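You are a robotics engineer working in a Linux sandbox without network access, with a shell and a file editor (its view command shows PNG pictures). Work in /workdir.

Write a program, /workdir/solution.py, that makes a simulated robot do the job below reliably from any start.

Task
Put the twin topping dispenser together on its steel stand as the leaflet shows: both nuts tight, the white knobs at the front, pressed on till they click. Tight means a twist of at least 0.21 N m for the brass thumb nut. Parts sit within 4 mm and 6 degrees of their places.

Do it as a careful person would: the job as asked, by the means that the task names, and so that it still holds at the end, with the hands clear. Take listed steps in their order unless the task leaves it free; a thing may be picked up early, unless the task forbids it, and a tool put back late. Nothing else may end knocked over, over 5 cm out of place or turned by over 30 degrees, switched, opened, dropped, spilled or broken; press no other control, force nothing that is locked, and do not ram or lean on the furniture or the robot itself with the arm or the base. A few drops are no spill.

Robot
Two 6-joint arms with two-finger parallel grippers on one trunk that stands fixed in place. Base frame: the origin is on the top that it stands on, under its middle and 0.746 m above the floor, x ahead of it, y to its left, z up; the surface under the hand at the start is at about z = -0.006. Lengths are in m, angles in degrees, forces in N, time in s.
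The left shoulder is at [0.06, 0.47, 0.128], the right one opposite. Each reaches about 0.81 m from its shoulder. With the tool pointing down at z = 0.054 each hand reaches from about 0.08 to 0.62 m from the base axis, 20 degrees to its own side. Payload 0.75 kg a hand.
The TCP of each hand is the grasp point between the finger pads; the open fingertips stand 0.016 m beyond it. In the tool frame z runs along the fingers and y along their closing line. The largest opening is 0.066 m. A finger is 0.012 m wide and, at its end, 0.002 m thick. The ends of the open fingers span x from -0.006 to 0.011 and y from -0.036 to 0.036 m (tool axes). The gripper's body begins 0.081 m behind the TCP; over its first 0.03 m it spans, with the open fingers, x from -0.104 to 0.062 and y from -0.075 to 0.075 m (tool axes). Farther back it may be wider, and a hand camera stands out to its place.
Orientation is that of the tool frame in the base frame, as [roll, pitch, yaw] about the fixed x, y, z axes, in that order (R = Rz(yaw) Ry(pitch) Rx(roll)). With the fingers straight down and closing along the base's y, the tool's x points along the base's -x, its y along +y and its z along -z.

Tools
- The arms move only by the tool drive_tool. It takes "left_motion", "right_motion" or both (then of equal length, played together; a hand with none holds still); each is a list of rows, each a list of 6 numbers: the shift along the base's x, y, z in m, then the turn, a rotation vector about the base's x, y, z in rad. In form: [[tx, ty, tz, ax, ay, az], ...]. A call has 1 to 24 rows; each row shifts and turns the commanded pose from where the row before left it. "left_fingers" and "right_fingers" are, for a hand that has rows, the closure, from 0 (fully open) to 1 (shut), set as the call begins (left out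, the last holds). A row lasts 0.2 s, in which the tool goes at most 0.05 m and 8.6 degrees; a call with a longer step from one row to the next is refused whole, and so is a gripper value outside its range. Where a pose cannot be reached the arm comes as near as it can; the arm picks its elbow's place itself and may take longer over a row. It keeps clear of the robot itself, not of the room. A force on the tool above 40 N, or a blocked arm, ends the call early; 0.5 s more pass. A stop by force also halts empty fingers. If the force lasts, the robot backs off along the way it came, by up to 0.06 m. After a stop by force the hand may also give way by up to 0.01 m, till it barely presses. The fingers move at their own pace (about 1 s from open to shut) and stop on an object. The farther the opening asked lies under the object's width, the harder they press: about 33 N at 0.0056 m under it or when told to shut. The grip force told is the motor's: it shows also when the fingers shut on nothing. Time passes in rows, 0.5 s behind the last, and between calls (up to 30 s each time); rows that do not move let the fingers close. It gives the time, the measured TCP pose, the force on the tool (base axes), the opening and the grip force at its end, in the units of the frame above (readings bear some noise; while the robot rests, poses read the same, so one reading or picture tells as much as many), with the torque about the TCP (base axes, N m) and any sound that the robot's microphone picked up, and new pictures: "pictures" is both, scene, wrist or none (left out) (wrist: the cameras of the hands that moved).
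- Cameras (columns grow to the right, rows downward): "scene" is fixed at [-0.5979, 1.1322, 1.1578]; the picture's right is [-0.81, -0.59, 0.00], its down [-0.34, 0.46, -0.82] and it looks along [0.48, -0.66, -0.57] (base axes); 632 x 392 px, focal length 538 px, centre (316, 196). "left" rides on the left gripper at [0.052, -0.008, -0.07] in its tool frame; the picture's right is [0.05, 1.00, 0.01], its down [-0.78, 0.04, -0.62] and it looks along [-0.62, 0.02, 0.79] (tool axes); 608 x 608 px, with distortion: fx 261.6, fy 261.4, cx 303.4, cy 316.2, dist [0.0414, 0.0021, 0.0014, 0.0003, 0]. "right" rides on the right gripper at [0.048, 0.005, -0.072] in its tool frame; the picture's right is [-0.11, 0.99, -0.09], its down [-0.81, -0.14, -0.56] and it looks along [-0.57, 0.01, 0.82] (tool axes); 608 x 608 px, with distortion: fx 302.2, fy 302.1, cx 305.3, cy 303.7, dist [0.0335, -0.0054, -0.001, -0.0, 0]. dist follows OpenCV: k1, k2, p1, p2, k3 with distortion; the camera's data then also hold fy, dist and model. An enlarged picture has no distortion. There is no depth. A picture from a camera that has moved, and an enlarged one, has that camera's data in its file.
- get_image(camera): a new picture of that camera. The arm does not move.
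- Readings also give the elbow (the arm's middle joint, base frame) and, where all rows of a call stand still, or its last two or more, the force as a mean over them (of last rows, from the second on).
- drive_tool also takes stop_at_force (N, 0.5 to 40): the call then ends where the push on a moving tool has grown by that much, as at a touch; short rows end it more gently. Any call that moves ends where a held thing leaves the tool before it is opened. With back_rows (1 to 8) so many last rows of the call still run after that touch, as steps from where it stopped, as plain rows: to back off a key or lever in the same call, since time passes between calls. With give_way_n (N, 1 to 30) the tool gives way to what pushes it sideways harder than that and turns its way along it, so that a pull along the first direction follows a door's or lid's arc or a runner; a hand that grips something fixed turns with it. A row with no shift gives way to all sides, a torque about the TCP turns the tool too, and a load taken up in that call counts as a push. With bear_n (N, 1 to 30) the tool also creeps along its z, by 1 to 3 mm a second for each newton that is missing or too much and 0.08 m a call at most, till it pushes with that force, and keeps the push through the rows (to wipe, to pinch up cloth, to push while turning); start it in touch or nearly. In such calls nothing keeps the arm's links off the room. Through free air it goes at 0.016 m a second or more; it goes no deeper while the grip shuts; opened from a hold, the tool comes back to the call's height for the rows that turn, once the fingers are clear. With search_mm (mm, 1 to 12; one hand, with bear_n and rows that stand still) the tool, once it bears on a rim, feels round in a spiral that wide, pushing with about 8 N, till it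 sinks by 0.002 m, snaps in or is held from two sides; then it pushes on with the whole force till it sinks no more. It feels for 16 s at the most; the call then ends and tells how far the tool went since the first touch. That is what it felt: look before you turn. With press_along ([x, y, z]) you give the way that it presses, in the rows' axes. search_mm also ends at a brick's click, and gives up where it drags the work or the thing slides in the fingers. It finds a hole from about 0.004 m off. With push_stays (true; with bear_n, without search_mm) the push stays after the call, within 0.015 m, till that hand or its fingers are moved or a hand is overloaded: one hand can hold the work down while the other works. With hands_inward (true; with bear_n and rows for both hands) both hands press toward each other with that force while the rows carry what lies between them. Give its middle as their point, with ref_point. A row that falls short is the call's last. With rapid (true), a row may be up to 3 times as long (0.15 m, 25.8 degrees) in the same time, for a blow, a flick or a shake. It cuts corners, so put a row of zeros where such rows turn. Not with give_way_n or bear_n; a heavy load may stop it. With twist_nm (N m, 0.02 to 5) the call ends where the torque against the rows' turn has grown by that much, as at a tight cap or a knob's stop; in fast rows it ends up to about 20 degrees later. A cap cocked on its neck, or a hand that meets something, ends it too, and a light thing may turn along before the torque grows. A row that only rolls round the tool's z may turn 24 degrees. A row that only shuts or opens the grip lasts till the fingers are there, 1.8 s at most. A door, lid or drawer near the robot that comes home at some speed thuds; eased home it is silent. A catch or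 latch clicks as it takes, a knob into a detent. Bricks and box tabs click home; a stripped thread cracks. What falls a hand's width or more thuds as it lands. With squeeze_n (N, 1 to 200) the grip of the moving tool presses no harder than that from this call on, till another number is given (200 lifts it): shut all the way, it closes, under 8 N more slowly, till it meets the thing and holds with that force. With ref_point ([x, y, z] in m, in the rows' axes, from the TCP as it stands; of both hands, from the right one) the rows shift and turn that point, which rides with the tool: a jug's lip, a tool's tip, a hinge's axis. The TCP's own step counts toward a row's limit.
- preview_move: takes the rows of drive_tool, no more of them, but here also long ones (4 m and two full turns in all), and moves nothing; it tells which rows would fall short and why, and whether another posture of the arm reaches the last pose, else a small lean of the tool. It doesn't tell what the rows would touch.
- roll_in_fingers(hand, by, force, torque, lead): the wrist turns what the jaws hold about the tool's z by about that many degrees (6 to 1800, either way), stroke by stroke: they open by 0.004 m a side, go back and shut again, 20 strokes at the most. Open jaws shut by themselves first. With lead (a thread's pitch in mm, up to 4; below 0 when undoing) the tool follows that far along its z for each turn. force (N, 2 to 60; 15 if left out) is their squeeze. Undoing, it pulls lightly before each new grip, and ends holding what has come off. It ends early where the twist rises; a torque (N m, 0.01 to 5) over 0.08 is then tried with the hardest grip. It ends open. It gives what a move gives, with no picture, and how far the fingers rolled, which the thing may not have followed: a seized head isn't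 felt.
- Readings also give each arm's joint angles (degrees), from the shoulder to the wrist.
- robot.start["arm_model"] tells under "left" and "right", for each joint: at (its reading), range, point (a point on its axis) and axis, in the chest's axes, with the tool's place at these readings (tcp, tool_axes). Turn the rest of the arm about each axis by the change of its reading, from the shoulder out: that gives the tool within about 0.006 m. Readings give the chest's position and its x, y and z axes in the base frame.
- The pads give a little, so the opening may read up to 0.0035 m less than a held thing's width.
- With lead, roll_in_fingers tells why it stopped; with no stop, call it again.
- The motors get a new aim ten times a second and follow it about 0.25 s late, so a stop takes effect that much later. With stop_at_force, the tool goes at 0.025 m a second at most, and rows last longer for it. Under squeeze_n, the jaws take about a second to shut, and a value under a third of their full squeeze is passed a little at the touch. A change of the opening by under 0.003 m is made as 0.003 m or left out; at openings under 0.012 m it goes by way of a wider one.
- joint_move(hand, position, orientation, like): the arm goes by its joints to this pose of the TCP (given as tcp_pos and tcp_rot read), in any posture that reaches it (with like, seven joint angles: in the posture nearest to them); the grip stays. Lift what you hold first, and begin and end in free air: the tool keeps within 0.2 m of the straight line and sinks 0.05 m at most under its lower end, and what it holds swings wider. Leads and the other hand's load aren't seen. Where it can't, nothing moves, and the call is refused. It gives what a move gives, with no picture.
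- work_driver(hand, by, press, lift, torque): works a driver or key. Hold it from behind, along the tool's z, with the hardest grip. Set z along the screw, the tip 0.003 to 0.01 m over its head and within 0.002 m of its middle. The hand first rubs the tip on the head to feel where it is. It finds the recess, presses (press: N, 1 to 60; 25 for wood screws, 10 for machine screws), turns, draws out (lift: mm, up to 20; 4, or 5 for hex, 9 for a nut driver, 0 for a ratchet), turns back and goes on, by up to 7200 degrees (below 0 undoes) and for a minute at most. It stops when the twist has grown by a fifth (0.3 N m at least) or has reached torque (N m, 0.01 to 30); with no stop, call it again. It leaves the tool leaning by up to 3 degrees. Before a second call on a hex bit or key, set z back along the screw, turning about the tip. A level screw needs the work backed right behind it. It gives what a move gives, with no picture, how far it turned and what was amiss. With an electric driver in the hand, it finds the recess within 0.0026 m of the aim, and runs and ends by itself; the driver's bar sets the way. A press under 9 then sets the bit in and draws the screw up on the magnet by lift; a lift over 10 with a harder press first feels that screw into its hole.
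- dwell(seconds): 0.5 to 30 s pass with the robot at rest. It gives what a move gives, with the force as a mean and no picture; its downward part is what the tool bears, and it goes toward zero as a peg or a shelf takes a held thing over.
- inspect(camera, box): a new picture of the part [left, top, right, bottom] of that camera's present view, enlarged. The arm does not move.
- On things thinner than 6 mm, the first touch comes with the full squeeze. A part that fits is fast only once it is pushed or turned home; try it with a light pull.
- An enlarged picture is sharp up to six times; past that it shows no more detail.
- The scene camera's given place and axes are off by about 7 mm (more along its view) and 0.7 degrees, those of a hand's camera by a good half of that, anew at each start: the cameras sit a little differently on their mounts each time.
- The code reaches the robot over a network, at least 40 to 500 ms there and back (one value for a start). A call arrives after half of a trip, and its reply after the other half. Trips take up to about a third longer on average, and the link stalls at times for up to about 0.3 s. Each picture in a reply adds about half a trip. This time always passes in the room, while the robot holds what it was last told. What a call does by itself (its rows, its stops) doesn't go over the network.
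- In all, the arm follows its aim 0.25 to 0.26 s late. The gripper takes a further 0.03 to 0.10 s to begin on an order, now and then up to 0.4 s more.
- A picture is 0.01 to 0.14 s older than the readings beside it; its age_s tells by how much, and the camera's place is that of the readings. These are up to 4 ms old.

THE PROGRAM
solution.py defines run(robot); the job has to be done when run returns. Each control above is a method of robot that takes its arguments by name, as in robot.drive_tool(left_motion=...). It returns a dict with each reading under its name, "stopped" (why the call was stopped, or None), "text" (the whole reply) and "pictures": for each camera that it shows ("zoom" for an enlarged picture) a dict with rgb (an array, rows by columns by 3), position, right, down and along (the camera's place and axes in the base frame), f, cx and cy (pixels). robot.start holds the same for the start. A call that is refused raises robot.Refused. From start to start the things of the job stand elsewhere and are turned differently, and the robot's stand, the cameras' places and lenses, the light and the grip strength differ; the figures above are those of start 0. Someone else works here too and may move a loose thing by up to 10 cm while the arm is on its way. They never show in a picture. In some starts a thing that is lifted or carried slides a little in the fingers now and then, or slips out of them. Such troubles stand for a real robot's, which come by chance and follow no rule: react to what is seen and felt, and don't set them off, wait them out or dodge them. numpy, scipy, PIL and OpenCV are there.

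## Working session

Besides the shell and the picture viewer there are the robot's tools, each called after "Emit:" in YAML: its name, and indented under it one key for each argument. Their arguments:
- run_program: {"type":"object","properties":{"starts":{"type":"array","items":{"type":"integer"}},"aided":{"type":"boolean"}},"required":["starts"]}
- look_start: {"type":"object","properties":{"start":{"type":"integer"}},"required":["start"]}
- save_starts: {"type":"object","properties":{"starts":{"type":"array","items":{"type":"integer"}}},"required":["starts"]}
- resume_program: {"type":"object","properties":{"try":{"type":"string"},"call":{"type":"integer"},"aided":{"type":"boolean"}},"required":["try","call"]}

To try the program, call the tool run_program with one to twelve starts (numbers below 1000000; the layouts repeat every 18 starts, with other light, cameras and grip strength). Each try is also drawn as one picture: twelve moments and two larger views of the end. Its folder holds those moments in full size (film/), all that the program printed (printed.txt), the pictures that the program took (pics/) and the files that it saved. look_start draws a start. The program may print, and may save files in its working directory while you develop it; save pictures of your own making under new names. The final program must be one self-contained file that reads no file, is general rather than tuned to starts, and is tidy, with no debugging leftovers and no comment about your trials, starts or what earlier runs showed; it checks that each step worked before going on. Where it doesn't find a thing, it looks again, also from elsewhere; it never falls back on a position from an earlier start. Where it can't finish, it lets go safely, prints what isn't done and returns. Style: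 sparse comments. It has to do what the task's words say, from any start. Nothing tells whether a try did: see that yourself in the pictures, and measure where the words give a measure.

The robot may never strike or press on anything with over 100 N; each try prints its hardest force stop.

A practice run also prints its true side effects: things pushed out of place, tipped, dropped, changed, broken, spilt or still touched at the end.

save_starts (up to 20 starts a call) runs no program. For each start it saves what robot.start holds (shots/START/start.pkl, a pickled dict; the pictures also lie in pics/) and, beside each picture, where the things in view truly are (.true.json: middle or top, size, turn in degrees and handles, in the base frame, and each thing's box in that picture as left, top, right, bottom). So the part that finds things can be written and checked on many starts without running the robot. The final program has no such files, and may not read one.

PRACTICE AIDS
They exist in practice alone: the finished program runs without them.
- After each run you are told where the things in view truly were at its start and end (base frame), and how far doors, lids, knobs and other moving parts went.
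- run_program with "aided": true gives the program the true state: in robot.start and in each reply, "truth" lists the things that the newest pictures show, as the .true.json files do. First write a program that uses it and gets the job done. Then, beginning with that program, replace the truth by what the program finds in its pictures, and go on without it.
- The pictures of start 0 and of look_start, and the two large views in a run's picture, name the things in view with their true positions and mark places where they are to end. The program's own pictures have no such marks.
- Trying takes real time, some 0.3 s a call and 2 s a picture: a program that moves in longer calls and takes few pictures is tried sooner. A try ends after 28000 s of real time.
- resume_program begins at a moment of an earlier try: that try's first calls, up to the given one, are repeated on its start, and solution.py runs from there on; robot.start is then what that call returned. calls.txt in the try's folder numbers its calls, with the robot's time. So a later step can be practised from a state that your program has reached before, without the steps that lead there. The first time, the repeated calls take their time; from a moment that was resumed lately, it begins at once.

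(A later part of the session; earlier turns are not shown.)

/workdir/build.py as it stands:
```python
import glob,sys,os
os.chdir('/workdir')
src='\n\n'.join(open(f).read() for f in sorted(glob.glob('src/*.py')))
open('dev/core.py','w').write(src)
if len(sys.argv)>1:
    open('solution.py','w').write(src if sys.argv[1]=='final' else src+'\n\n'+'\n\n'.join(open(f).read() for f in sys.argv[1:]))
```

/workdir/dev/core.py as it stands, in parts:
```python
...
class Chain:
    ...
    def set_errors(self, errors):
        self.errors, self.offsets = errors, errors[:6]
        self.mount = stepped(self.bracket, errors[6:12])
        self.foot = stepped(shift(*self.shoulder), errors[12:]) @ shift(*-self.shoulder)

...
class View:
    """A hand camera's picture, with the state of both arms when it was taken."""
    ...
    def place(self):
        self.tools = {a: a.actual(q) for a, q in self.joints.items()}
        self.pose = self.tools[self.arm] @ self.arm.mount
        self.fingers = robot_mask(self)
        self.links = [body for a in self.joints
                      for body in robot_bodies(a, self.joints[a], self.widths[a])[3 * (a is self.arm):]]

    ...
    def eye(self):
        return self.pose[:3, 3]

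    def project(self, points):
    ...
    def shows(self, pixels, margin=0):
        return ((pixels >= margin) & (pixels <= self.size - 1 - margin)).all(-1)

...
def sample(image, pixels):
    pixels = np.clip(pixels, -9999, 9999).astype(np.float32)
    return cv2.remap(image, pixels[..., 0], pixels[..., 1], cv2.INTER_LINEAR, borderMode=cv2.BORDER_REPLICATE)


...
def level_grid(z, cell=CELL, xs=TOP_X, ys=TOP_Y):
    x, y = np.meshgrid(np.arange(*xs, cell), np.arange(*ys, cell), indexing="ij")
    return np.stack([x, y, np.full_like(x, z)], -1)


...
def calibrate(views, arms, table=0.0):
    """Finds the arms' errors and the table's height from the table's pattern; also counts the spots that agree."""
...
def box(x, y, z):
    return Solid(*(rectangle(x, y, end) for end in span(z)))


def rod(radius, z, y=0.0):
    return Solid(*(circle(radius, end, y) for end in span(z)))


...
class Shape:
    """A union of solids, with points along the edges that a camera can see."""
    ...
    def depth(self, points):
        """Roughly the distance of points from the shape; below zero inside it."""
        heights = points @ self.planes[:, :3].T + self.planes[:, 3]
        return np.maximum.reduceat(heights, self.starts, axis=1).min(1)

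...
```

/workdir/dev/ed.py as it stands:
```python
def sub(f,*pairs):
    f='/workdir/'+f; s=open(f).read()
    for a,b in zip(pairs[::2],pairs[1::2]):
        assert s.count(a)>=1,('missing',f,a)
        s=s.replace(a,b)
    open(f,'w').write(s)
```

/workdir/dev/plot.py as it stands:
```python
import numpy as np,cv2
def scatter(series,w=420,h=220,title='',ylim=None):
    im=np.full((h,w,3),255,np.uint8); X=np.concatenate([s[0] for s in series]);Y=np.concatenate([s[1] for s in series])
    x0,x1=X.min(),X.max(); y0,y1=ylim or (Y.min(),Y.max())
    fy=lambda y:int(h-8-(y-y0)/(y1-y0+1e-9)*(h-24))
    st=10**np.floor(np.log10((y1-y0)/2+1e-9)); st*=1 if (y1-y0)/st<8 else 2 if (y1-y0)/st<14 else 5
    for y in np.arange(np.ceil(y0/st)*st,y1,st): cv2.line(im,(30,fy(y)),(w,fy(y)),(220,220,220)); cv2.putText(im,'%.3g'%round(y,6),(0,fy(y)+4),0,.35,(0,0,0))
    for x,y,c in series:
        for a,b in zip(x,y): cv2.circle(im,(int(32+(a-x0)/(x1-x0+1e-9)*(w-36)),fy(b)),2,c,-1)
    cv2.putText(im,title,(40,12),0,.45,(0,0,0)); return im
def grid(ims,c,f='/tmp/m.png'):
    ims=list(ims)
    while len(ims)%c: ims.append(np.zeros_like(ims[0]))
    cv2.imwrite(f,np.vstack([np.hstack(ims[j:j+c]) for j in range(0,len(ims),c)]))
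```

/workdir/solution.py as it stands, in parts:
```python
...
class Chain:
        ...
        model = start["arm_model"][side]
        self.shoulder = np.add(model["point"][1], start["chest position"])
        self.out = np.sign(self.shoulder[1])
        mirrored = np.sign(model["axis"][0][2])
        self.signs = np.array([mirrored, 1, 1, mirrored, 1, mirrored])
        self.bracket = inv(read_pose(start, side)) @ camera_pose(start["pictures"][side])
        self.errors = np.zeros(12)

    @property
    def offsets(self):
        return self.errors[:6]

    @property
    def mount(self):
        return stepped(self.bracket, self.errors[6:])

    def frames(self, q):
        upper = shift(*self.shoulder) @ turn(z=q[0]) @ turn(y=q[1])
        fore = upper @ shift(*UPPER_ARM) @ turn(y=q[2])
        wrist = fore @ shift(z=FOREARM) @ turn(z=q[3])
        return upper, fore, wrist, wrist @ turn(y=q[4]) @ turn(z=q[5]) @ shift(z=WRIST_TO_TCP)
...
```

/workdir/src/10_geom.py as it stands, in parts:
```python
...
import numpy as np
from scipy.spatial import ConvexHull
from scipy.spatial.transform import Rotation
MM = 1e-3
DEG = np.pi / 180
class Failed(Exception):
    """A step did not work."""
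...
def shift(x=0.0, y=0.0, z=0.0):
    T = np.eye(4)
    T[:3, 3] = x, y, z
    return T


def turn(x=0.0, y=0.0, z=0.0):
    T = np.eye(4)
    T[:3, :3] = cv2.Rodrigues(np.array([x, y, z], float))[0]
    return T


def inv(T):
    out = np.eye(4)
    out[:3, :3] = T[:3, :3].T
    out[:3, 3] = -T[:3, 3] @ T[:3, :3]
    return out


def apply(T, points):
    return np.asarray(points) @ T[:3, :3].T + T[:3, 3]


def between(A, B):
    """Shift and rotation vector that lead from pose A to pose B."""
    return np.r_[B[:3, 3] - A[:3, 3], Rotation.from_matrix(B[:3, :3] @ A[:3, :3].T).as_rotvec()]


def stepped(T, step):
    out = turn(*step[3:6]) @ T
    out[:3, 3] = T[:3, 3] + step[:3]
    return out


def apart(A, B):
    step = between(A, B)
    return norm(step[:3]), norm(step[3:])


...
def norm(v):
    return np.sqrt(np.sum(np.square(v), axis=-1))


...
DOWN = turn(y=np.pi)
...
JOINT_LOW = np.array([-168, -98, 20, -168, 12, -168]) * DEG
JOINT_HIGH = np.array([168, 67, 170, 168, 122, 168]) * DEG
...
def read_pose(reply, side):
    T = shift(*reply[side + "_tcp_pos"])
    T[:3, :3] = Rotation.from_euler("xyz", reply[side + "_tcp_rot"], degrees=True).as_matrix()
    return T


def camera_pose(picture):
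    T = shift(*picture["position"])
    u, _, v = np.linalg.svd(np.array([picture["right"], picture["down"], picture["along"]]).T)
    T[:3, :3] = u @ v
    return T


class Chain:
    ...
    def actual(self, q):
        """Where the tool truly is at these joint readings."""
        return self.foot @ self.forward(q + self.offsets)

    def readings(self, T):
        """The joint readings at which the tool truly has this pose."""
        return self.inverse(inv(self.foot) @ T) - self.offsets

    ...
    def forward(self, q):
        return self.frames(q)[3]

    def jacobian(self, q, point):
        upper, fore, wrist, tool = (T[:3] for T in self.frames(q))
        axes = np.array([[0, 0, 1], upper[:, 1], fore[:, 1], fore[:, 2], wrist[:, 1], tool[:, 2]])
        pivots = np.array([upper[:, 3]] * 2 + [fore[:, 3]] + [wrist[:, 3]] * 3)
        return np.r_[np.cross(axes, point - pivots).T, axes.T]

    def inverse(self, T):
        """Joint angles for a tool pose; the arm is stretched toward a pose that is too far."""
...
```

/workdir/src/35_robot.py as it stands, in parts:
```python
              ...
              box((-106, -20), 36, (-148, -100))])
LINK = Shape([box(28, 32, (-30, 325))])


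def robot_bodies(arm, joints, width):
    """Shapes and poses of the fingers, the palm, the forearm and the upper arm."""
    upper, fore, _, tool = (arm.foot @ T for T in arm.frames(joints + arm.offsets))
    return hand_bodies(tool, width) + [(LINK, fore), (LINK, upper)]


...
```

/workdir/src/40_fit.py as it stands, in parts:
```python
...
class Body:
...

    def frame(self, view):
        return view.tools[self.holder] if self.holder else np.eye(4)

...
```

```bash
cd /workdir && cat > src/60_motion.py <<'E'
# ---------------------------------------------------------------- moving the arms

OPENING = 0.066
ROWS_PER_CALL = 24
ROW_LIMIT = np.array([0.045, 7.5 * DEG])
FRICTION_LAG = np.array([0.13, 0.5, 0.35, 0.07, 0.07, 0.07]) * DEG


class Arm(Chain):
    """One arm's present state."""

    def __init__(self, side, start):
        super().__init__(side, start)
        self.lag = np.zeros(6)
        self.held = None
        self.read(start)

    def read(self, reply):
        self.q = self.inverse(read_pose(reply, self.side))
        self.width = reply[self.side + "_gripper_width"]
        self.force = np.array(reply[self.side + "_force"])

    @property
    def tool(self):
        return self.actual(self.q)

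    def posture(self, x, y, z, inward, pitch=0, roll=0):
        """Joint angles for a hand pose on this arm's own side, with angles in degrees."""
        lean = turn(y=-pitch * DEG) @ turn(x=-self.out * roll * DEG)
        return self.inverse(shift(x, self.out * y, z) @ turn(z=-self.out * inward * DEG) @ lean @ DOWN)

    def line(self, goal, start=None):
        """Joint angles along a straight way of the tool."""
        start = self.tool if start is None else start
        count = int(max(np.array(apart(start, goal)) / [0.025, 6 * DEG])) + 1
        return [self.readings(stepped(start, between(start, goal) * (k + 1) / count)) for k in range(count)]

    def paced(self, path, pace):
        """The path cut into steps of one row each."""
        steps = []
        for a, b in zip([self.q] + list(path), path):
            speeds = [self.jacobian(q, self.forward(q)[:3, 3]) @ (b - a) for q in np.linspace(a, b, 5)]
            count = int((norm(np.reshape(speeds, (5, 2, 3))) / ROW_LIMIT).max() / pace) + 1
            steps += list(np.linspace(a, b, count + 1)[1:])
        return steps

    def rows(self, steps):
        """Rows that take the joints through these readings, aiming past each by what friction holds back."""
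        rows, q, aim = [], self.q, self.forward(self.q + self.lag)
        for step in steps:
            self.lag = np.where(np.abs(step - q) > 0.004 * DEG, np.sign(step - q) * FRICTION_LAG, self.lag)
            row = between(aim, self.forward(step + self.lag))
            row /= max(1, (norm(row.reshape(2, 3)) / ROW_LIMIT).max() / 1.1)
            rows.append(row.tolist())
            q, aim = step, stepped(aim, row)
        return rows


def gap_between(first, second, enough):
    """About how far two (shape, pose) pairs are apart, if that is less than enough."""
    gap = enough
    for (shape, pose), (other, other_pose) in ((first, second), (second, first)):
        T = inv(other_pose) @ pose
        middle = apply(T, shape.middle)
        if norm(middle - np.clip(middle, other.low, other.high)) > shape.radius + enough:
            break
        points = apply(T, shape.sparse)
        outside = norm(points - np.clip(points, other.low, other.high))
        if outside.min() < gap:
            near = outside < gap
            gap = min(gap, np.maximum(other.depth(points[near]), np.where(outside[near] > 0, outside[near], -1)).min())
    return gap


class Rig:
    """The robot and what it knows of the things around it."""

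    def __init__(self, robot):
        self.robot, self.reply = robot, robot.start
        self.arms = [Arm(side, robot.start) for side in ("left", "right")]
        self.table, self.scale = 0.0, 1.0
        self.bodies = []
        self.fixtures = [(POLE, np.eye(4))] + [(FOOT, shift(*a.shoulder[:2])) for a in self.arms]

    def other(self, arm):
        return self.arms[arm is self.arms[0]]

    def call(self, tool, **arguments):
        self.reply = getattr(self.robot, tool)(**arguments)
        for arm in self.arms:
            arm.read(self.reply)
        return self.reply

    def drive(self, paths, pace=0.8, opening=None, **options):
        """Plays a path for each arm named. Tells why it was stopped, if it was."""
        rows = {arm: arm.rows(arm.paced(path, pace)) for arm, path in paths.items()}
        count = max(map(len, rows.values()))
        for first in range(0, count, ROWS_PER_CALL):
            for arm, own in rows.items():
                options[arm.side + "_motion"] = (own + [[0.0] * 6] * count)[first:min(count, first + ROWS_PER_CALL)]
                if opening is not None:
                    options[arm.side + "_fingers"] = float(np.clip(1 - opening / OPENING, 0, 1))
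            if self.call("drive_tool", **options)["stopped"]:
                return self.reply["stopped"]
        return None

    def clearance(self, arm, q, width=None, skip=(), load=None, enough=0.03):
        """The least gap between an arm, with what it holds, and everything else."""
        moving = robot_bodies(arm, q, arm.width if width is None else width)[:4]
        load = load or arm.held
        if load and load not in skip:
            moving.append((load.shape, arm.actual(q) @ load.pose))
        other = self.other(arm)
        standing = [(b.shape, b.placed) for b in self.bodies if b not in skip and b.holder is not arm] + self.fixtures
        if other not in skip:
            standing += robot_bodies(other, other.q, other.width)
        gap = min(enough, min(apply(pose, shape.corners)[:, 2].min() for shape, pose in moving) - self.table)
        for pair in itertools.product(moving, standing):
            if gap > 0:
                gap = gap_between(*pair, gap)
        return gap

    def route(self, arm, goal):
        """A free path of joint angles to the goal: straight if it can be, else over or around things."""
        ends = [(arm.actual(q)[:3, 3], 0.7 * self.clearance(arm, q)) for q in (arm.q, goal)]

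        def free(a, b):
            for q in np.linspace(a, b, int(np.abs(b - a) @ [30, 30, 25, 12, 12, 7]) + 3)[1:]:
                point = arm.actual(q)[:3, 3]
                needed = min([0.025] + [max(gap, 0) + 0.12 * norm(point - end) for end, gap in ends])
                if self.clearance(arm, q, enough=needed + MM) < needed:
                    return False
            return True

        def raised(q, height, back):
            T = shift(z=height) @ shift(-back * np.cos(q[0]), -back * np.sin(q[0])) @ arm.forward(q)
            return np.clip(arm.inverse(T), JOINT_LOW, JOINT_HIGH)

        detours = ((0.04, 0), (0.09, 0), (0.16, 0), (0.24, 0.03), (0.03, 0.08), (0.1, 0.15))
        nodes = [arm.q, goal, arm.posture(*PARKED), arm.posture(0.3, 0.25, 0.33, 40, 25)]
        nodes += [raised(q, *detour) for q in (arm.q, goal) for detour in detours]
        lengths = norm((np.array(nodes)[:, None] - nodes) * [1, 1, 0.8, 0.3, 0.3, 0.15]) + 0.01
        checked = set()
        while True:
            before = dijkstra(lengths, indices=0, return_predecessors=True)[1]
            if before[1] < 0:
                raise Failed(f"the {arm.side} arm has no free way")
            way = [1]
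            while way[0]:
                way.insert(0, before[way[0]])
            for leg in zip(way, way[1:]):
                if leg not in checked and not free(nodes[leg[0]], nodes[leg[1]]):
                    lengths[leg] = 0
                    break
                checked.add(leg)
            else:
                return [nodes[i] for i in way[1:]]

    def travel(self, arm, goal, **options):
        stopped = self.drive({arm: self.route(arm, goal)}, 0.6 if arm.held else 0.8, **options)
        if stopped:
            raise Failed(f"the {arm.side} arm was stopped on its way: {stopped}")

    def park(self, arm):
        if np.abs(arm.q - arm.posture(*PARKED)).max() > 5 * DEG:
            self.travel(arm, arm.posture(*PARKED))

    def view(self, arm):
        return View(self.robot.get_image(camera=arm.side)["pictures"][arm.side], arm, self.arms, self.reply)
E
python3 - <<'E'
import sys; sys.path.insert(0,'dev')
from ed import sub
sub('src/10_geom.py','from scipy.spatial import ConvexHull','from scipy.sparse.csgraph import dijkstra\nfrom scipy.spatial import ConvexHull')
sub('src/60_motion.py','OPENING = 0.066\n','OPENING = 0.066\nPARKED = (0.32, 0.44, 0.27, 10)\n')
sub('src/35_robot.py','LINK = Shape([box(28, 32, (-30, 325))])','''LINK = Shape([box(28, 32, (-30, 325))])
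FOOT = Shape([box((-200, 100), 100, (-10, 15)), rod(70, (15, 170))])
POLE = Shape([rod(55, (-10, 50)), box((-150, 45), 35, (50, 800))])''')
sub('src/40_fit.py','''    def frame(self, view):''','''    @property
    def placed(self):
        return self.holder.tool @ self.pose if self.holder else self.pose

    def frame(self, view):''')
E
cat > dev/x_survey.py <<'E'
import pickle
SURVEY = [(0.31, 0.48, 0.22, -10, -25, 10), (0.39, 0.44, 0.2, 40, 5, 0), (0.32, 0.41, 0.28, 90, -25, -10), (0.23, 0.38, 0.28, 130, -25, -5),
          (0.4, 0.18, 0.28, 140, -20, -15), (0.34, 0.11, 0.2, 75, 25, 0), (0.33, 0.29, 0.28, 50, -15, -20), (0.25, 0.15, 0.2, 30, 0, 10),
          (0.39, 0.14, 0.28, -50, -20, 15), (0.17, 0.21, 0.28, -10, -15, 5), (0.19, 0.2, 0.28, 20, -20, 10)]
def run(robot):
    rig=Rig(robot); log=[]
    for arm in sorted(rig.arms,key=lambda a:-abs(a.tool[1,3])): rig.park(arm)
    for p in SURVEY:
        s=rig.drive({a:[a.posture(*p)] for a in rig.arms})
        if s: print('stopped',s)
        for a in rig.arms:
            r=robot.get_image(camera=a.side); log.append((a.side,r['pictures'][a.side],rig.reply,a.posture(*p),a.lag))
    a=rig.arms[1]; rig.park(a); rig.travel(a,a.posture(.36,.36,.2,0,40))
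    log.append((a.side,robot.get_image(camera=a.side)['pictures'][a.side],rig.reply,None,None))
    pickle.dump((robot.start,log),open('log.pkl','wb'))
E
python3 build.py dev/x_survey.py; cat > dev/fake.py <<'E'
import pickle,numpy as np
class Fake:
    class Refused(Exception): pass
    def __init__(s,S,i):
        s.S=S; s.start=pickle.load(open(f'/workdir/shots/{i}/start.pkl','rb')); s.r=dict(s.start); s.r['stopped']=None; s.T={h:S.read_pose(s.start,h) for h in('left','right')}; s.trace=[]
    def drive_tool(s,**k):
        s.r=dict(s.r)
        for i in range(max(len(k.get(h+'_motion',[])) for h in s.T)):
            for h in s.T:
                if h+'_motion' in k:
                    r=np.array(k[h+'_motion'][i]); assert s.S.norm(r[:3])<.05 and s.S.norm(r[3:])<.15; s.T[h]=s.S.stepped(s.T[h],r)
            s.trace.append(dict(s.T))
        for h in s.T: s.r[h+'_tcp_pos']=s.T[h][:3,3]; s.r[h+'_tcp_rot']=s.S.Rotation.from_matrix(s.T[h][:3,:3]).as_euler('xyz',degrees=True)
        return s.r
    def get_image(s,camera): return s.start
E
cat > /tmp/a.py <<'E'
import sys,os,time; sys.path[:0]=['/workdir','/workdir/dev']; os.chdir('/tmp')
import solution as S; from fake import *
for i in (0,1,5,13,16):
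    f=Fake(S,i); t=time.time(); S.run(f); t=time.time()-t; rig=S.Rig(f); c=[]
    for T in f.trace:
        for a in rig.arms: a.q=a.inverse(T[a.side])
        c.append([rig.clearance(a,a.q,enough=.1) for a in rig.arms]+[T[h][2,3] for h in T])
    print(i,len(f.trace),round(t,1),np.min(c,0).round(3),np.argmin(c,0))
E
python3 /tmp/a.py; df -h /workdir | tail -1
```

```text
0 131 0.2 [0.093 0.093 0.197 0.197] [64 64 84 84]
1 148 0.2 [0.093 0.093 0.197 0.197] [ 81  81 101 101]
5 144 0.2 [0.093 0.093 0.197 0.197] [77 77 97 97]
13 145 0.2 [0.093 0.093 0.197 0.197] [78 78 98 98]
16 145 0.2 [0.093 0.093 0.197 0.197] [78 78 98 98]
/dev/vda        252G  1.8G   80G   3% /
```

Emit:
run_program:
  starts: [0,1,2,3,4,5]

```text
start 0: the program ran to its end; ended at 43 s after 38 calls; force stops 0; side effects: none; picture: runs/009_start0/film.png
truly, at the start (base frame, m): spill dish middle [0.198, -0.482, 0.005], turned -87.0 degrees; dispenser bridge middle [0.199, -0.047, 0.009], turned 95.0 degrees; topping chute middle [0.219, 0.401, 0.023], turned -151.0 degrees; paddle wheel middle [0.246, 0.307, 0.016], turned -50.0 degrees; topping hopper middle [0.464, 0.275, 0.061], turned -59.0 degrees; hopper lid middle [0.421, 0.395, 0.009], turned 61.0 degrees; topping chute middle [0.201, -0.253, 0.023], turned 165.0 degrees; paddle wheel middle [0.437, -0.245, 0.016], turned -74.0 degrees; topping hopper middle [0.549, 0.019, 0.061], turned -171.0 degrees; hopper lid middle [0.424, -0.492, 0.009], turned -27.0 degrees; brass thumb nut middle [0.196, 0.168, 0.002], turned -92.0 degrees; paddle knob middle [0.133, 0.293, 0.018], turned -130.0 degrees; brass thumb nut middle [0.342, -0.26, 0.002], turned -88.0 degrees; paddle knob middle [0.091, 0.229, 0.017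], turned 55.0 degrees; knob rest middle [0.114, 0.259, -0.001], turned -119.0 degrees
truly, at the end (base frame, m): spill dish middle [0.198, -0.482, 0.005], turned -87.0 degrees; dispenser bridge middle [0.199, -0.047, 0.009], turned 95.0 degrees; topping chute middle [0.219, 0.401, 0.023], turned -151.0 degrees; paddle wheel middle [0.246, 0.307, 0.016], turned -50.0 degrees; topping hopper middle [0.464, 0.275, 0.061], turned -59.0 degrees; hopper lid middle [0.421, 0.395, 0.009], turned 61.0 degrees; topping chute middle [0.201, -0.253, 0.023], turned 165.0 degrees; paddle wheel middle [0.437, -0.245, 0.016], turned -74.0 degrees; topping hopper middle [0.549, 0.019, 0.061], turned -171.0 degrees; hopper lid middle [0.424, -0.492, 0.009], turned -27.0 degrees; brass thumb nut middle [0.196, 0.168, 0.002], turned -92.0 degrees; paddle knob middle [0.133, 0.293, 0.018], turned -130.0 degrees; brass thumb nut middle [0.342, -0.26, 0.002], turned -88.0 degrees; paddle knob middle [0.091, 0.229, 0.017], turned 55.0 degrees; knob rest middle [0.114, 0.259, -0.001], turned -119.0 degrees; leaflet middle [0.663, -0.335, 0.134], turned -84.0 degrees

start 1: the program ran to its end; ended at 41 s after 38 calls; force stops 0; side effects: none; picture: runs/009_start1/film.png
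truly, at the start (base frame, m): spill dish middle [0.148, -0.291, 0.0], turned -80.0 degrees; dispenser bridge middle [0.261, 0.046, 0.006], turned 99.0 degrees; topping chute middle [0.033, 0.266, 0.017], turned -104.0 degrees; paddle wheel middle [0.356, 0.422, 0.01], turned -71.0 degrees; topping hopper middle [0.559, 0.331, 0.053], turned -73.0 degrees; hopper lid middle [0.544, 0.131, 0.004], turned 153.0 degrees; topping chute middle [0.491, -0.177, 0.017], turned 124.0 degrees; paddle wheel middle [0.327, -0.232, 0.01], turned -55.0 degrees; topping hopper middle [0.522, -0.327, 0.053], turned 134.0 degrees; hopper lid middle [0.502, -0.041, 0.004], turned 15.0 degrees; brass thumb nut middle [0.293, 0.282, -0.002], turned -86.0 degrees; paddle knob middle [0.238, 0.445, 0.012], turned -88.0 degrees; brass thumb nut middle [0.144, 0.001, -0.002], turned -12.0 degrees; paddle knob middle [0.244, 0.372, 0.012], turned 92.0 degrees; dispenser stand middle [0.374, 0.061, 0.053], turned -85.0 degrees; bridge rest middle [0.249, 0.049, -0.004], turned -85.0 degrees
truly, at the end (base frame, m): spill dish middle [0.148, -0.291, 0.0], turned -80.0 degrees; dispenser bridge middle [0.261, 0.046, 0.006], turned 99.0 degrees; topping chute middle [0.033, 0.266, 0.017], turned -104.0 degrees; paddle wheel middle [0.356, 0.422, 0.01], turned -71.0 degrees; topping hopper middle [0.559, 0.331, 0.053], turned -73.0 degrees; hopper lid middle [0.544, 0.131, 0.004], turned 153.0 degrees; topping chute middle [0.491, -0.177, 0.017], turned 124.0 degrees; paddle wheel middle [0.327, -0.232, 0.01], turned -55.0 degrees; topping hopper middle [0.522, -0.327, 0.053], turned 134.0 degrees; hopper lid middle [0.502, -0.041, 0.004], turned 15.0 degrees; brass thumb nut middle [0.293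, 0.282, -0.002], turned -86.0 degrees; paddle knob middle [0.238, 0.445, 0.012], turned -88.0 degrees; brass thumb nut middle [0.144, 0.001, -0.002], turned -12.0 degrees; paddle knob middle [0.244, 0.372, 0.012], turned 92.0 degrees; bridge rest middle [0.249, 0.049, -0.004], turned -85.0 degrees; knob rest middle [0.241, 0.408, -0.005], turned -85.0 degrees

start 2: the program ran to its end; ended at 44 s after 38 calls; force stops 0; side effects: none; picture: runs/009_start2/film.png
truly, at the start (base frame, m): spill dish middle [0.23, -0.296, 0.002], turned -73.0 degrees; dispenser bridge middle [0.167, 0.036, 0.008], turned 89.0 degrees; topping chute middle [0.299, 0.213, 0.019], turned -56.0 degrees; paddle wheel middle [0.187, 0.313, 0.013], turned -101.0 degrees; topping hopper middle [0.436, 0.23, 0.055], turned 166.0 degrees; hopper lid middle [0.297, 0.455, 0.006], turned -61.0 degrees; topping chute middle [0.05, -0.272, 0.019], turned -132.0 degrees; paddle wheel middle [0.424, -0.25, 0.013], turned -85.0 degrees; topping hopper middle [0.46, 0.013, 0.055], turned 102.0 degrees; hopper lid middle [0.435, -0.451, 0.006], turned -174.0 degrees; brass thumb nut middle [0.077, 0.121, 0.0], turned -111.0 degrees; paddle knob middle [0.03, 0.309, 0.014], turned 104.0 degrees; brass thumb nut middle [0.272, -0.21, 0.0], turned -78.0 degrees; paddle knob middle [0.047, 0.242, 0.014], turned -68.0 degrees; leaflet middle [0.615, -0.273, 0.115], turned -81.0 degrees
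truly, at the end (base frame, m): spill dish middle [0.23, -0.296, 0.002], turned -73.0 degrees; dispenser bridge middle [0.167, 0.036, 0.008], turned 89.0 degrees; topping chute middle [0.299, 0.213, 0.019], turned -56.0 degrees; paddle wheel middle [0.187, 0.313, 0.013], turned -101.0 degrees; topping hopper middle [0.436, 0.23, 0.055], turned 166.0 degrees; hopper lid middle [0.297, 0.455, 0.006], turned -61.0 degrees; topping chute middle [0.05, -0.272, 0.019], turned -132.0 degrees; paddle wheel middle [0.424, -0.25, 0.013], turned -85.0 degrees; topping hopper middle [0.46, 0.013, 0.055], turned 102.0 degrees; hopper lid middle [0.435, -0.451, 0.006], turned -174.0 degrees; brass thumb nut middle [0.077, 0.121, 0.0], turned -111.0 degrees; paddle knob middle [0.03, 0.309, 0.014], turned 104.0 degrees; brass thumb nut middle [0.272, -0.21, 0.0], turned -78.0 degrees; paddle knob middle [0.047, 0.242, 0.014], turned -68.0 degrees; leaflet middle [0.615, -0.273, 0.115], turned -81.0 degrees; knob rest middle [0.039, 0.276, -0.003], turned -76.0 degrees

start 3: the program ran to its end; ended at 40 s after 38 calls; force stops 0; side effects: none; picture: runs/009_start3/film.png
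truly, at the start (base frame, m): spill dish middle [0.157, -0.207, 0.009], turned -178.0 degrees; dispenser bridge middle [0.268, 0.043, 0.015], turned 88.0 degrees; topping chute middle [0.516, 0.027, 0.028], turned 52.0 degrees; paddle wheel middle [0.519, 0.368, 0.02], turned -125.0 degrees; topping hopper middle [0.558, 0.206, 0.066], turned 25.0 degrees; hopper lid middle [0.432, 0.256, 0.014], turned 144.0 degrees; topping chute middle [0.237, -0.32, 0.028], turned -113.0 degrees; paddle wheel middle [0.336, -0.342, 0.02], turned -112.0 degrees; topping hopper middle [0.421, -0.208, 0.066], turned 101.0 degrees; hopper lid middle [0.442, -0.37, 0.014], turned 173.0 degrees; brass thumb nut middle [0.177, 0.153, 0.007], turned 79.0 degrees; paddle knob middle [0.198, 0.332, 0.021], turned 78.0 degrees; brass thumb nut middle [0.133, -0.003, 0.007], turned 32.0 degrees; paddle knob middle [0.183, 0.261, 0.021], turned 78.0 degrees; dispenser stand middle [0.39, 0.029, 0.066], turned -93.0 degrees; bridge rest middle [0.268, 0.043, 0.005], turned -92.0 degrees
truly, at the end (base frame, m): spill dish middle [0.157, -0.207, 0.009], turned -178.0 degrees; dispenser bridge middle [0.268, 0.043, 0.015], turned 88.0 degrees; topping chute middle [0.516, 0.027, 0.028], turned 52.0 degrees; paddle wheel middle [0.519, 0.368, 0.02], turned -125.0 degrees; topping hopper middle [0.558, 0.206, 0.066], turned 25.0 degrees; hopper lid middle [0.432, 0.256, 0.014], turned 144.0 degrees; topping chute middle [0.237, -0.32, 0.028], turned -113.0 degrees; paddle wheel middle [0.336, -0.342, 0.02], turned -112.0 degrees; topping hopper middle [0.421, -0.208, 0.066], turned 101.0 degrees; hopper lid middle [0.442, -0.37, 0.014], turned 173.0 degrees; brass thumb nut middle [0.177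, 0.153, 0.007], turned 79.0 degrees; paddle knob middle [0.198, 0.332, 0.021], turned 78.0 degrees; brass thumb nut middle [0.133, -0.003, 0.007], turned 32.0 degrees; paddle knob middle [0.183, 0.261, 0.021], turned 78.0 degrees; leaflet middle [0.626, -0.346, 0.131], turned -96.0 degrees; knob rest middle [0.191, 0.296, 0.003], turned -102.0 degrees

start 4: the program ran to its end; ended at 47 s after 38 calls; force stops 0; side effects: none; picture: runs/009_start4/film.png
truly, at the start (base frame, m): spill dish middle [0.11, -0.31, 0.007], turned -41.0 degrees; dispenser bridge middle [0.267, 0.078, 0.014], turned 94.0 degrees; topping chute middle [0.496, 0.39, 0.024], turned -133.0 degrees; paddle wheel middle [0.41, 0.451, 0.017], turned -93.0 degrees; topping hopper middle [0.515, 0.515, 0.06], turned 93.0 degrees; hopper lid middle [0.291, 0.543, 0.011], turned 9.0 degrees; topping chute middle [0.291, -0.347, 0.024], turned 23.0 degrees; paddle wheel middle [0.338, -0.254, 0.017], turned -87.0 degrees; topping hopper middle [0.491, -0.214, 0.06], turned -44.0 degrees; hopper lid middle [0.476, -0.351, 0.011], turned -67.0 degrees; brass thumb nut middle [0.267, 0.306, 0.005], turned -77.0 degrees; paddle knob middle [0.191, 0.313, 0.019], turned -33.0 degrees; brass thumb nut middle [0.246, -0.107, 0.005], turned 99.0 degrees; paddle knob middle [0.152, 0.254, 0.019], turned -33.0 degrees; dispenser stand middle [0.385, 0.073, 0.06], turned -90.0 degrees; bridge rest middle [0.267, 0.078, 0.003], turned -86.0 degrees
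truly, at the end (base frame, m): spill dish middle [0.11, -0.31, 0.007], turned -41.0 degrees; dispenser bridge middle [0.267, 0.078, 0.014], turned 94.0 degrees; topping chute middle [0.496, 0.39, 0.024], turned -133.0 degrees; paddle wheel middle [0.41, 0.451, 0.017], turned -93.0 degrees; topping hopper middle [0.515, 0.515, 0.06], turned 93.0 degrees; hopper lid middle [0.291, 0.543, 0.011], turned 9.0 degrees; topping chute middle [0.291, -0.347, 0.024], turned 23.0 degrees; paddle wheel middle [0.338, -0.254, 0.017], turned -87.0 degrees; topping hopper middle [0.491, -0.214, 0.06], turned -44.0 degrees; hopper lid middle [0.476, -0.351, 0.011], turned -67.0 degrees; brass thumb nut middle [0.267, 0.306, 0.005], turned -77.0 degrees; paddle knob middle [0.191, 0.313, 0.019], turned -33.0 degrees; brass thumb nut middle [0.246, -0.107, 0.005], turned 99.0 degrees; paddle knob middle [0.152, 0.254, 0.019], turned -33.0 degrees; knob rest middle [0.172, 0.283, 0.001], turned -123.0 degrees; bridge rest middle [0.267, 0.078, 0.003], turned -86.0 degrees

start 5: the program ran to its end; ended at 50 s after 38 calls; force stops 0; side effects: none; picture: runs/009_start5/film.png
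truly, at the start (base frame, m): spill dish middle [0.077, -0.305, 0.009], turned 161.0 degrees; dispenser bridge middle [0.133, 0.01, 0.016], turned 90.0 degrees; topping chute middle [0.252, 0.461, 0.026], turned 161.0 degrees; paddle wheel middle [0.294, 0.321, 0.019], turned -71.0 degrees; topping hopper middle [0.49, 0.115, 0.061], turned -109.0 degrees; hopper lid middle [0.448, 0.307, 0.013], turned -100.0 degrees; topping chute middle [0.121, -0.232, 0.026], turned -127.0 degrees; paddle wheel middle [0.219, -0.322, 0.019], turned -100.0 degrees; topping hopper middle [0.262, -0.186, 0.061], turned -83.0 degrees; hopper lid middle [0.37, -0.249, 0.013], turned -123.0 degrees; brass thumb nut middle [0.189, 0.259, 0.008], turned -111.0 degrees; paddle knob middle [0.136, 0.292, 0.022], turned 104.0 degrees; brass thumb nut middle [0.193, -0.121, 0.008], turned -93.0 degrees; paddle knob middle [0.135, 0.218, 0.021], turned 97.0 degrees; dispenser stand middle [0.308, 0.039, 0.061], turned -85.0 degrees; bridge rest middle [0.141, 0.02, 0.006], turned -93.0 degrees
truly, at the end (base frame, m): spill dish middle [0.077, -0.305, 0.009], turned 161.0 degrees; dispenser bridge middle [0.133, 0.01, 0.016], turned 90.0 degrees; topping chute middle [0.252, 0.461, 0.026], turned 161.0 degrees; topping hopper middle [0.49, 0.115, 0.061], turned -109.0 degrees; hopper lid middle [0.448, 0.307, 0.013], turned -100.0 degrees; topping chute middle [0.121, -0.232, 0.026], turned -127.0 degrees; paddle wheel middle [0.219, -0.322, 0.019], turned -100.0 degrees; topping hopper middle [0.262, -0.186, 0.061], turned -83.0 degrees; hopper lid middle [0.37, -0.249, 0.013], turned -123.0 degrees; brass thumb nut middle [0.189, 0.259, 0.008], turned -111.0 degrees; paddle knob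 middle [0.136, 0.292, 0.022], turned 104.0 degrees; brass thumb nut middle [0.193, -0.121, 0.008], turned -93.0 degrees; paddle knob middle [0.135, 0.218, 0.021], turned 97.0 degrees; leaflet middle [0.574, -0.292, 0.13], turned -91.0 degrees; knob rest middle [0.135, 0.255, 0.004], turned -91.0 degrees; dispenser stand middle [0.308, 0.039, 0.061], turned -85.0 degrees
```

```bash
cd /workdir && cat > dev/data.py <<'E'
from core import *; import pickle,time,glob,json,os,sys
from plot import grid
from types import SimpleNamespace as NS
np.set_printoptions(suppress=True,linewidth=200,precision=2)
def truth(i):
    T={}
    for f in glob.glob(f'/workdir/shots/{i%18}/pics/*true.json'):
        for t in json.load(open(f))['things']:
            if 'centre' in t: T[t['name'],tuple(t['centre'])]=t
    return list(T.values())
def load(d,recal=False):
    d='/workdir/runs/'+d; st,log=pickle.load(open(d+'/log.pkl','rb')); rig=Rig(NS(start=st)); A={a.side:a for a in rig.arms}
    V=[View(l[1],A[l[0]],rig.arms,l[2]) for l in log]
    if recal or not os.path.exists(d+'/cal.pkl'):
        z,n=calibrate(V[:22],rig.arms); pickle.dump((z,n,[a.errors for a in rig.arms]),open(d+'/cal.pkl','wb'))
    rig.table,rig.agree,E=pickle.load(open(d+'/cal.pkl','rb'))
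    for a,e in zip(rig.arms,E): a.set_errors(e)
    for v in V: v.place()
    rig.log=log; rig.truth=truth(int(d.split('start')[-1]))
    return rig,V
def mosaic(V,z,cell=2e-3):
    g=level_grid(z,cell); S=[]
    for v in V:
        px=v.project(g); ok=v.shows(px,2)&(sample(v.fingers,px)==0)&(v.eye[2]-z>.5*norm(g-v.eye)); im=sample(v.rgb,px).astype(np.float32)
        im*=np.array([110,135,125])/np.median(im[ok],0); im[~ok]=np.nan; S.append(im)
    import warnings; warnings.simplefilter('ignore')
    return np.clip(np.nan_to_num(np.nanmedian(S,0)),0,255).astype(np.uint8)[::-1,::-1,::-1].copy()
E
cat > /tmp/a.py <<'E'
import sys; sys.path.insert(0,'/workdir/dev')
from data import *
ims=[];L=[]
for i in range(6):
    t=time.time(); rig,V=load(f'009_start{i}'); print(i,round(rig.table*1e3,1),min(t['foot_top_z'][0] for t in rig.truth),rig.agree,round(time.time()-t,1))
    for a in rig.arms:
        E=np.array([(a.inverse(read_pose(l[2],a.side))-l[3])/DEG for l in rig.log[:22] if l[0]==a.side]); S=np.array([np.sign(l[4]) for l in rig.log[:22] if l[0]==a.side])
        f=np.array([np.polyfit(S[:,j],E[:,j],1) for j in range(6)]); print('   band',FRICTION_LAG/DEG-f[:,0],'bias',f[:,1],'res',(E-S*f[:,0]-f[:,1]).std(0))
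    ims.append(mosaic(V[:22],rig.table+.015)); L.append(cv2.resize(V[22].rgb[::-1,::-1,::-1],(640,430)))
grid(ims,3); grid(L,3,'/tmp/l.png')
E
python3 /tmp/a.py
```

```text
0 -5.9 -0.006 3322 4.8
   band [ 0.36  0.41  0.5   0.61  0.5  -0.48] bias [-0.04  0.16 -0.28  0.22  0.41 -0.26] res [0.34 0.31 0.55 0.7  0.41 0.68]
   band [ 0.46  0.44  0.22  0.74  0.49 -0.51] bias [ 0.06  0.21 -0.42 -0.14  0.49  0.25] res [0.3  0.46 0.59 0.84 0.34 0.84]
1 -9.9 -0.01 4269 4.6
   band [ 0.25  0.49  0.52  0.66  0.35 -0.33] bias [-0.05  0.15 -0.28  0.09  0.4  -0.24] res [0.28 0.33 0.64 0.65 0.4  0.84]
   band [ 0.36  0.32  0.27  0.75  0.38 -0.35] bias [ 0.06  0.23 -0.35 -0.09  0.4   0.26] res [0.3  0.36 0.51 0.74 0.35 0.8 ]
2 -7.5 -0.008 2915 4.4
   band [ 0.35  0.41  0.39  0.65  0.31 -0.52] bias [-0.08  0.22 -0.32  0.08  0.38 -0.28] res [0.32 0.33 0.55 0.78 0.21 0.84]
   band [ 0.43  0.51  0.47  0.68  0.42 -0.47] bias [ 0.08  0.16 -0.29 -0.26  0.39  0.27] res [0.35 0.42 0.71 0.77 0.49 0.87]
3 -2.0 -0.001 1537 3.9
   band [ 0.53  0.49  0.47  0.67  0.5  -0.52] bias [ 0.    0.15 -0.31  0.18  0.48 -0.31] res [0.33 0.29 0.6  0.75 0.45 0.69]
   band [ 0.42  0.46  0.2   0.73  0.29 -0.45] bias [ 0.03  0.2  -0.37 -0.23  0.41  0.27] res [0.37 0.4  0.7  0.73 0.36 0.76]
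4 -3.9 -0.003 6301 5.7
   band [ 0.37  0.46  0.25  0.68  0.29 -0.45] bias [-0.04  0.21 -0.39  0.25  0.37 -0.25] res [0.45 0.29 0.52 0.8  0.25 0.9 ]
   band [ 0.27  0.36  0.19  0.78  0.4  -0.44] bias [ 0.05  0.26 -0.46 -0.25  0.5   0.3 ] res [0.46 0.5  0.72 0.85 0.28 0.94]
5 -0.5 0.0 3370 4.7
   band [ 0.39  0.25  0.47  0.8   0.37 -0.38] bias [-0.06  0.22 -0.3   0.07  0.44 -0.29] res [0.27 0.39 0.52 0.75 0.33 0.77]
   band [ 0.43  0.4   0.45  0.72  0.43 -0.42] bias [-0.01  0.21 -0.34 -0.09  0.47  0.25] res [0.4  0.32 0.56 0.88 0.37 0.81]
```

View /tmp/m.png

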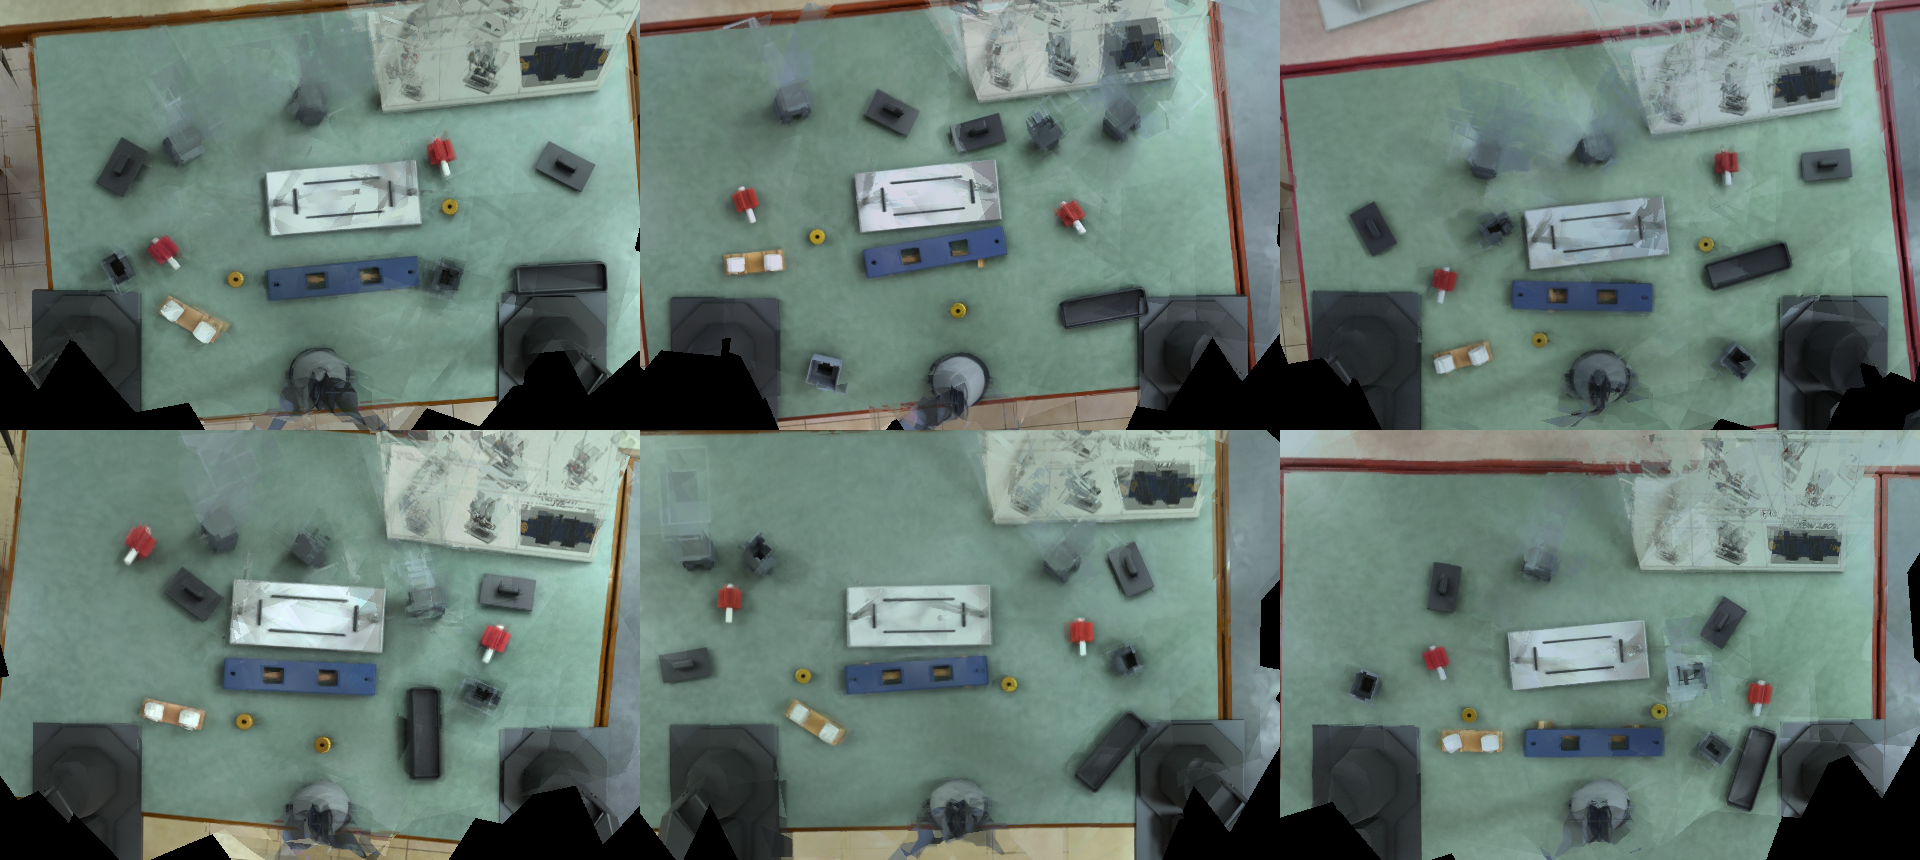

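View /tmp/l.png

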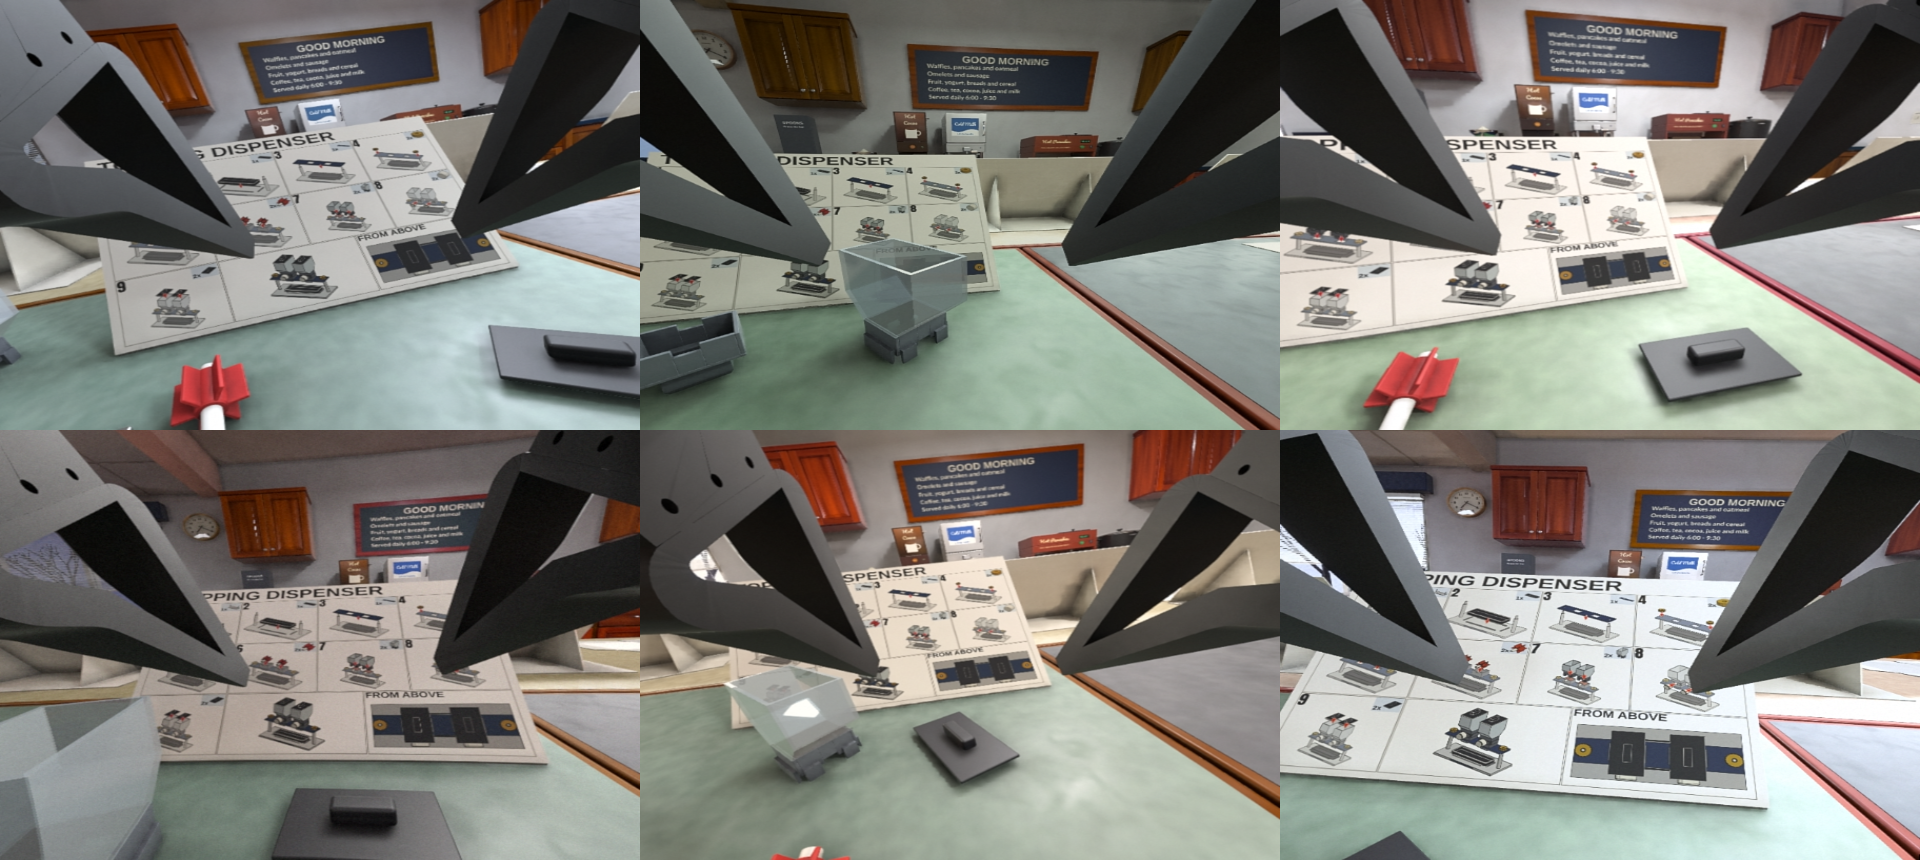

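```bash
cd /workdir && cat > /tmp/a.py <<'E'
import sys; sys.path.insert(0,'/workdir/dev')
from data import *
from scipy.optimize import least_squares
for i in range(6):
    st,log=pickle.load(open(f'/workdir/runs/009_start{i}/log.pkl','rb')); rig=Rig(NS(start=st))
    for a in rig.arms:
        L=[l for l in log[:22] if l[0]==a.side]
        def res(x):
            o=[]
            for l in L:
                T=a.forward(l[3]+l[4]); T=shift(*x[:3]*MM)@T@turn(*x[3:6]*DEG)
                o.append((a.inverse(T)-a.inverse(camera_pose(l[1])@inv(a.bracket)))/DEG-np.sign(l[4])*x[6:12])
            return np.ravel(o)
        r=least_squares(res,np.zeros(12)); print(r.x,r.fun.reshape(-1,6).std(0),np.max([apart(read_pose(l[2],a.side),camera_pose(l[1])@inv(a.bracket)) for l in L],0)/[MM,DEG])
E
python3 /tmp/a.py
```

```text
[-0.22 -0.1   2.03 -0.26  0.07 -0.17  0.37  0.45  0.48  0.6   0.53 -0.46] [0.35 0.35 0.52 0.65 0.36 0.56] [1.03 0.27]
[-0.49  0.43  3.14  0.13 -0.01  0.07  0.46  0.5   0.25  0.72  0.52 -0.49] [0.32 0.49 0.55 0.79 0.31 0.73] [1.06 0.29]
[-0.43  0.14  1.96 -0.34  0.22 -0.06  0.27  0.57  0.5   0.64  0.45 -0.28] [0.27 0.34 0.58 0.59 0.34 0.68] [0.62 0.23]
[-0.04  0.63  1.89  0.29  0.1   0.06  0.37  0.38  0.26  0.71  0.45 -0.3 ] [0.32 0.39 0.42 0.71 0.31 0.7 ] [1.05 0.3 ]
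[-0.3  -0.59  2.17 -0.13  0.05 -0.11  0.36  0.43  0.36  0.63  0.27 -0.52] [0.33 0.37 0.53 0.73 0.19 0.71] [1.55 0.36]
[-0.72  0.02  2.46  0.22  0.08  0.07  0.38  0.54  0.36  0.57  0.46 -0.5 ] [0.38 0.47 0.65 0.75 0.44 0.77] [1.63 0.46]
[-0.39  0.33  2.58 -0.3   0.19 -0.15  0.51  0.55  0.45  0.69  0.54 -0.51] [0.35 0.33 0.59 0.73 0.37 0.62] [0.88 0.25]
[-0.01  0.32  2.72  0.29  0.02  0.12  0.42  0.54  0.18  0.7   0.38 -0.39] [0.37 0.4  0.63 0.66 0.33 0.64] [0.77 0.21]
[-0.2  -0.24  2.61 -0.15  0.15 -0.13  0.37  0.52  0.21  0.68  0.35 -0.45] [0.47 0.35 0.48 0.76 0.24 0.81] [1.09 0.34]
[-0.18 -0.37  2.65  0.33 -0.03  0.16  0.28  0.39  0.14  0.75  0.43 -0.4 ] [0.47 0.55 0.71 0.78 0.28 0.86] [2.06 0.57]
[-0.59 -0.66  1.85 -0.17  0.17 -0.09  0.42  0.29  0.45  0.77  0.37 -0.41] [0.27 0.47 0.54 0.71 0.32 0.71] [1.13 0.35]
[-0.52 -0.08  2.07  0.23  0.2   0.16  0.42  0.45  0.42  0.7   0.44 -0.43] [0.41 0.38 0.52 0.83 0.34 0.69] [0.82 0.33]
```

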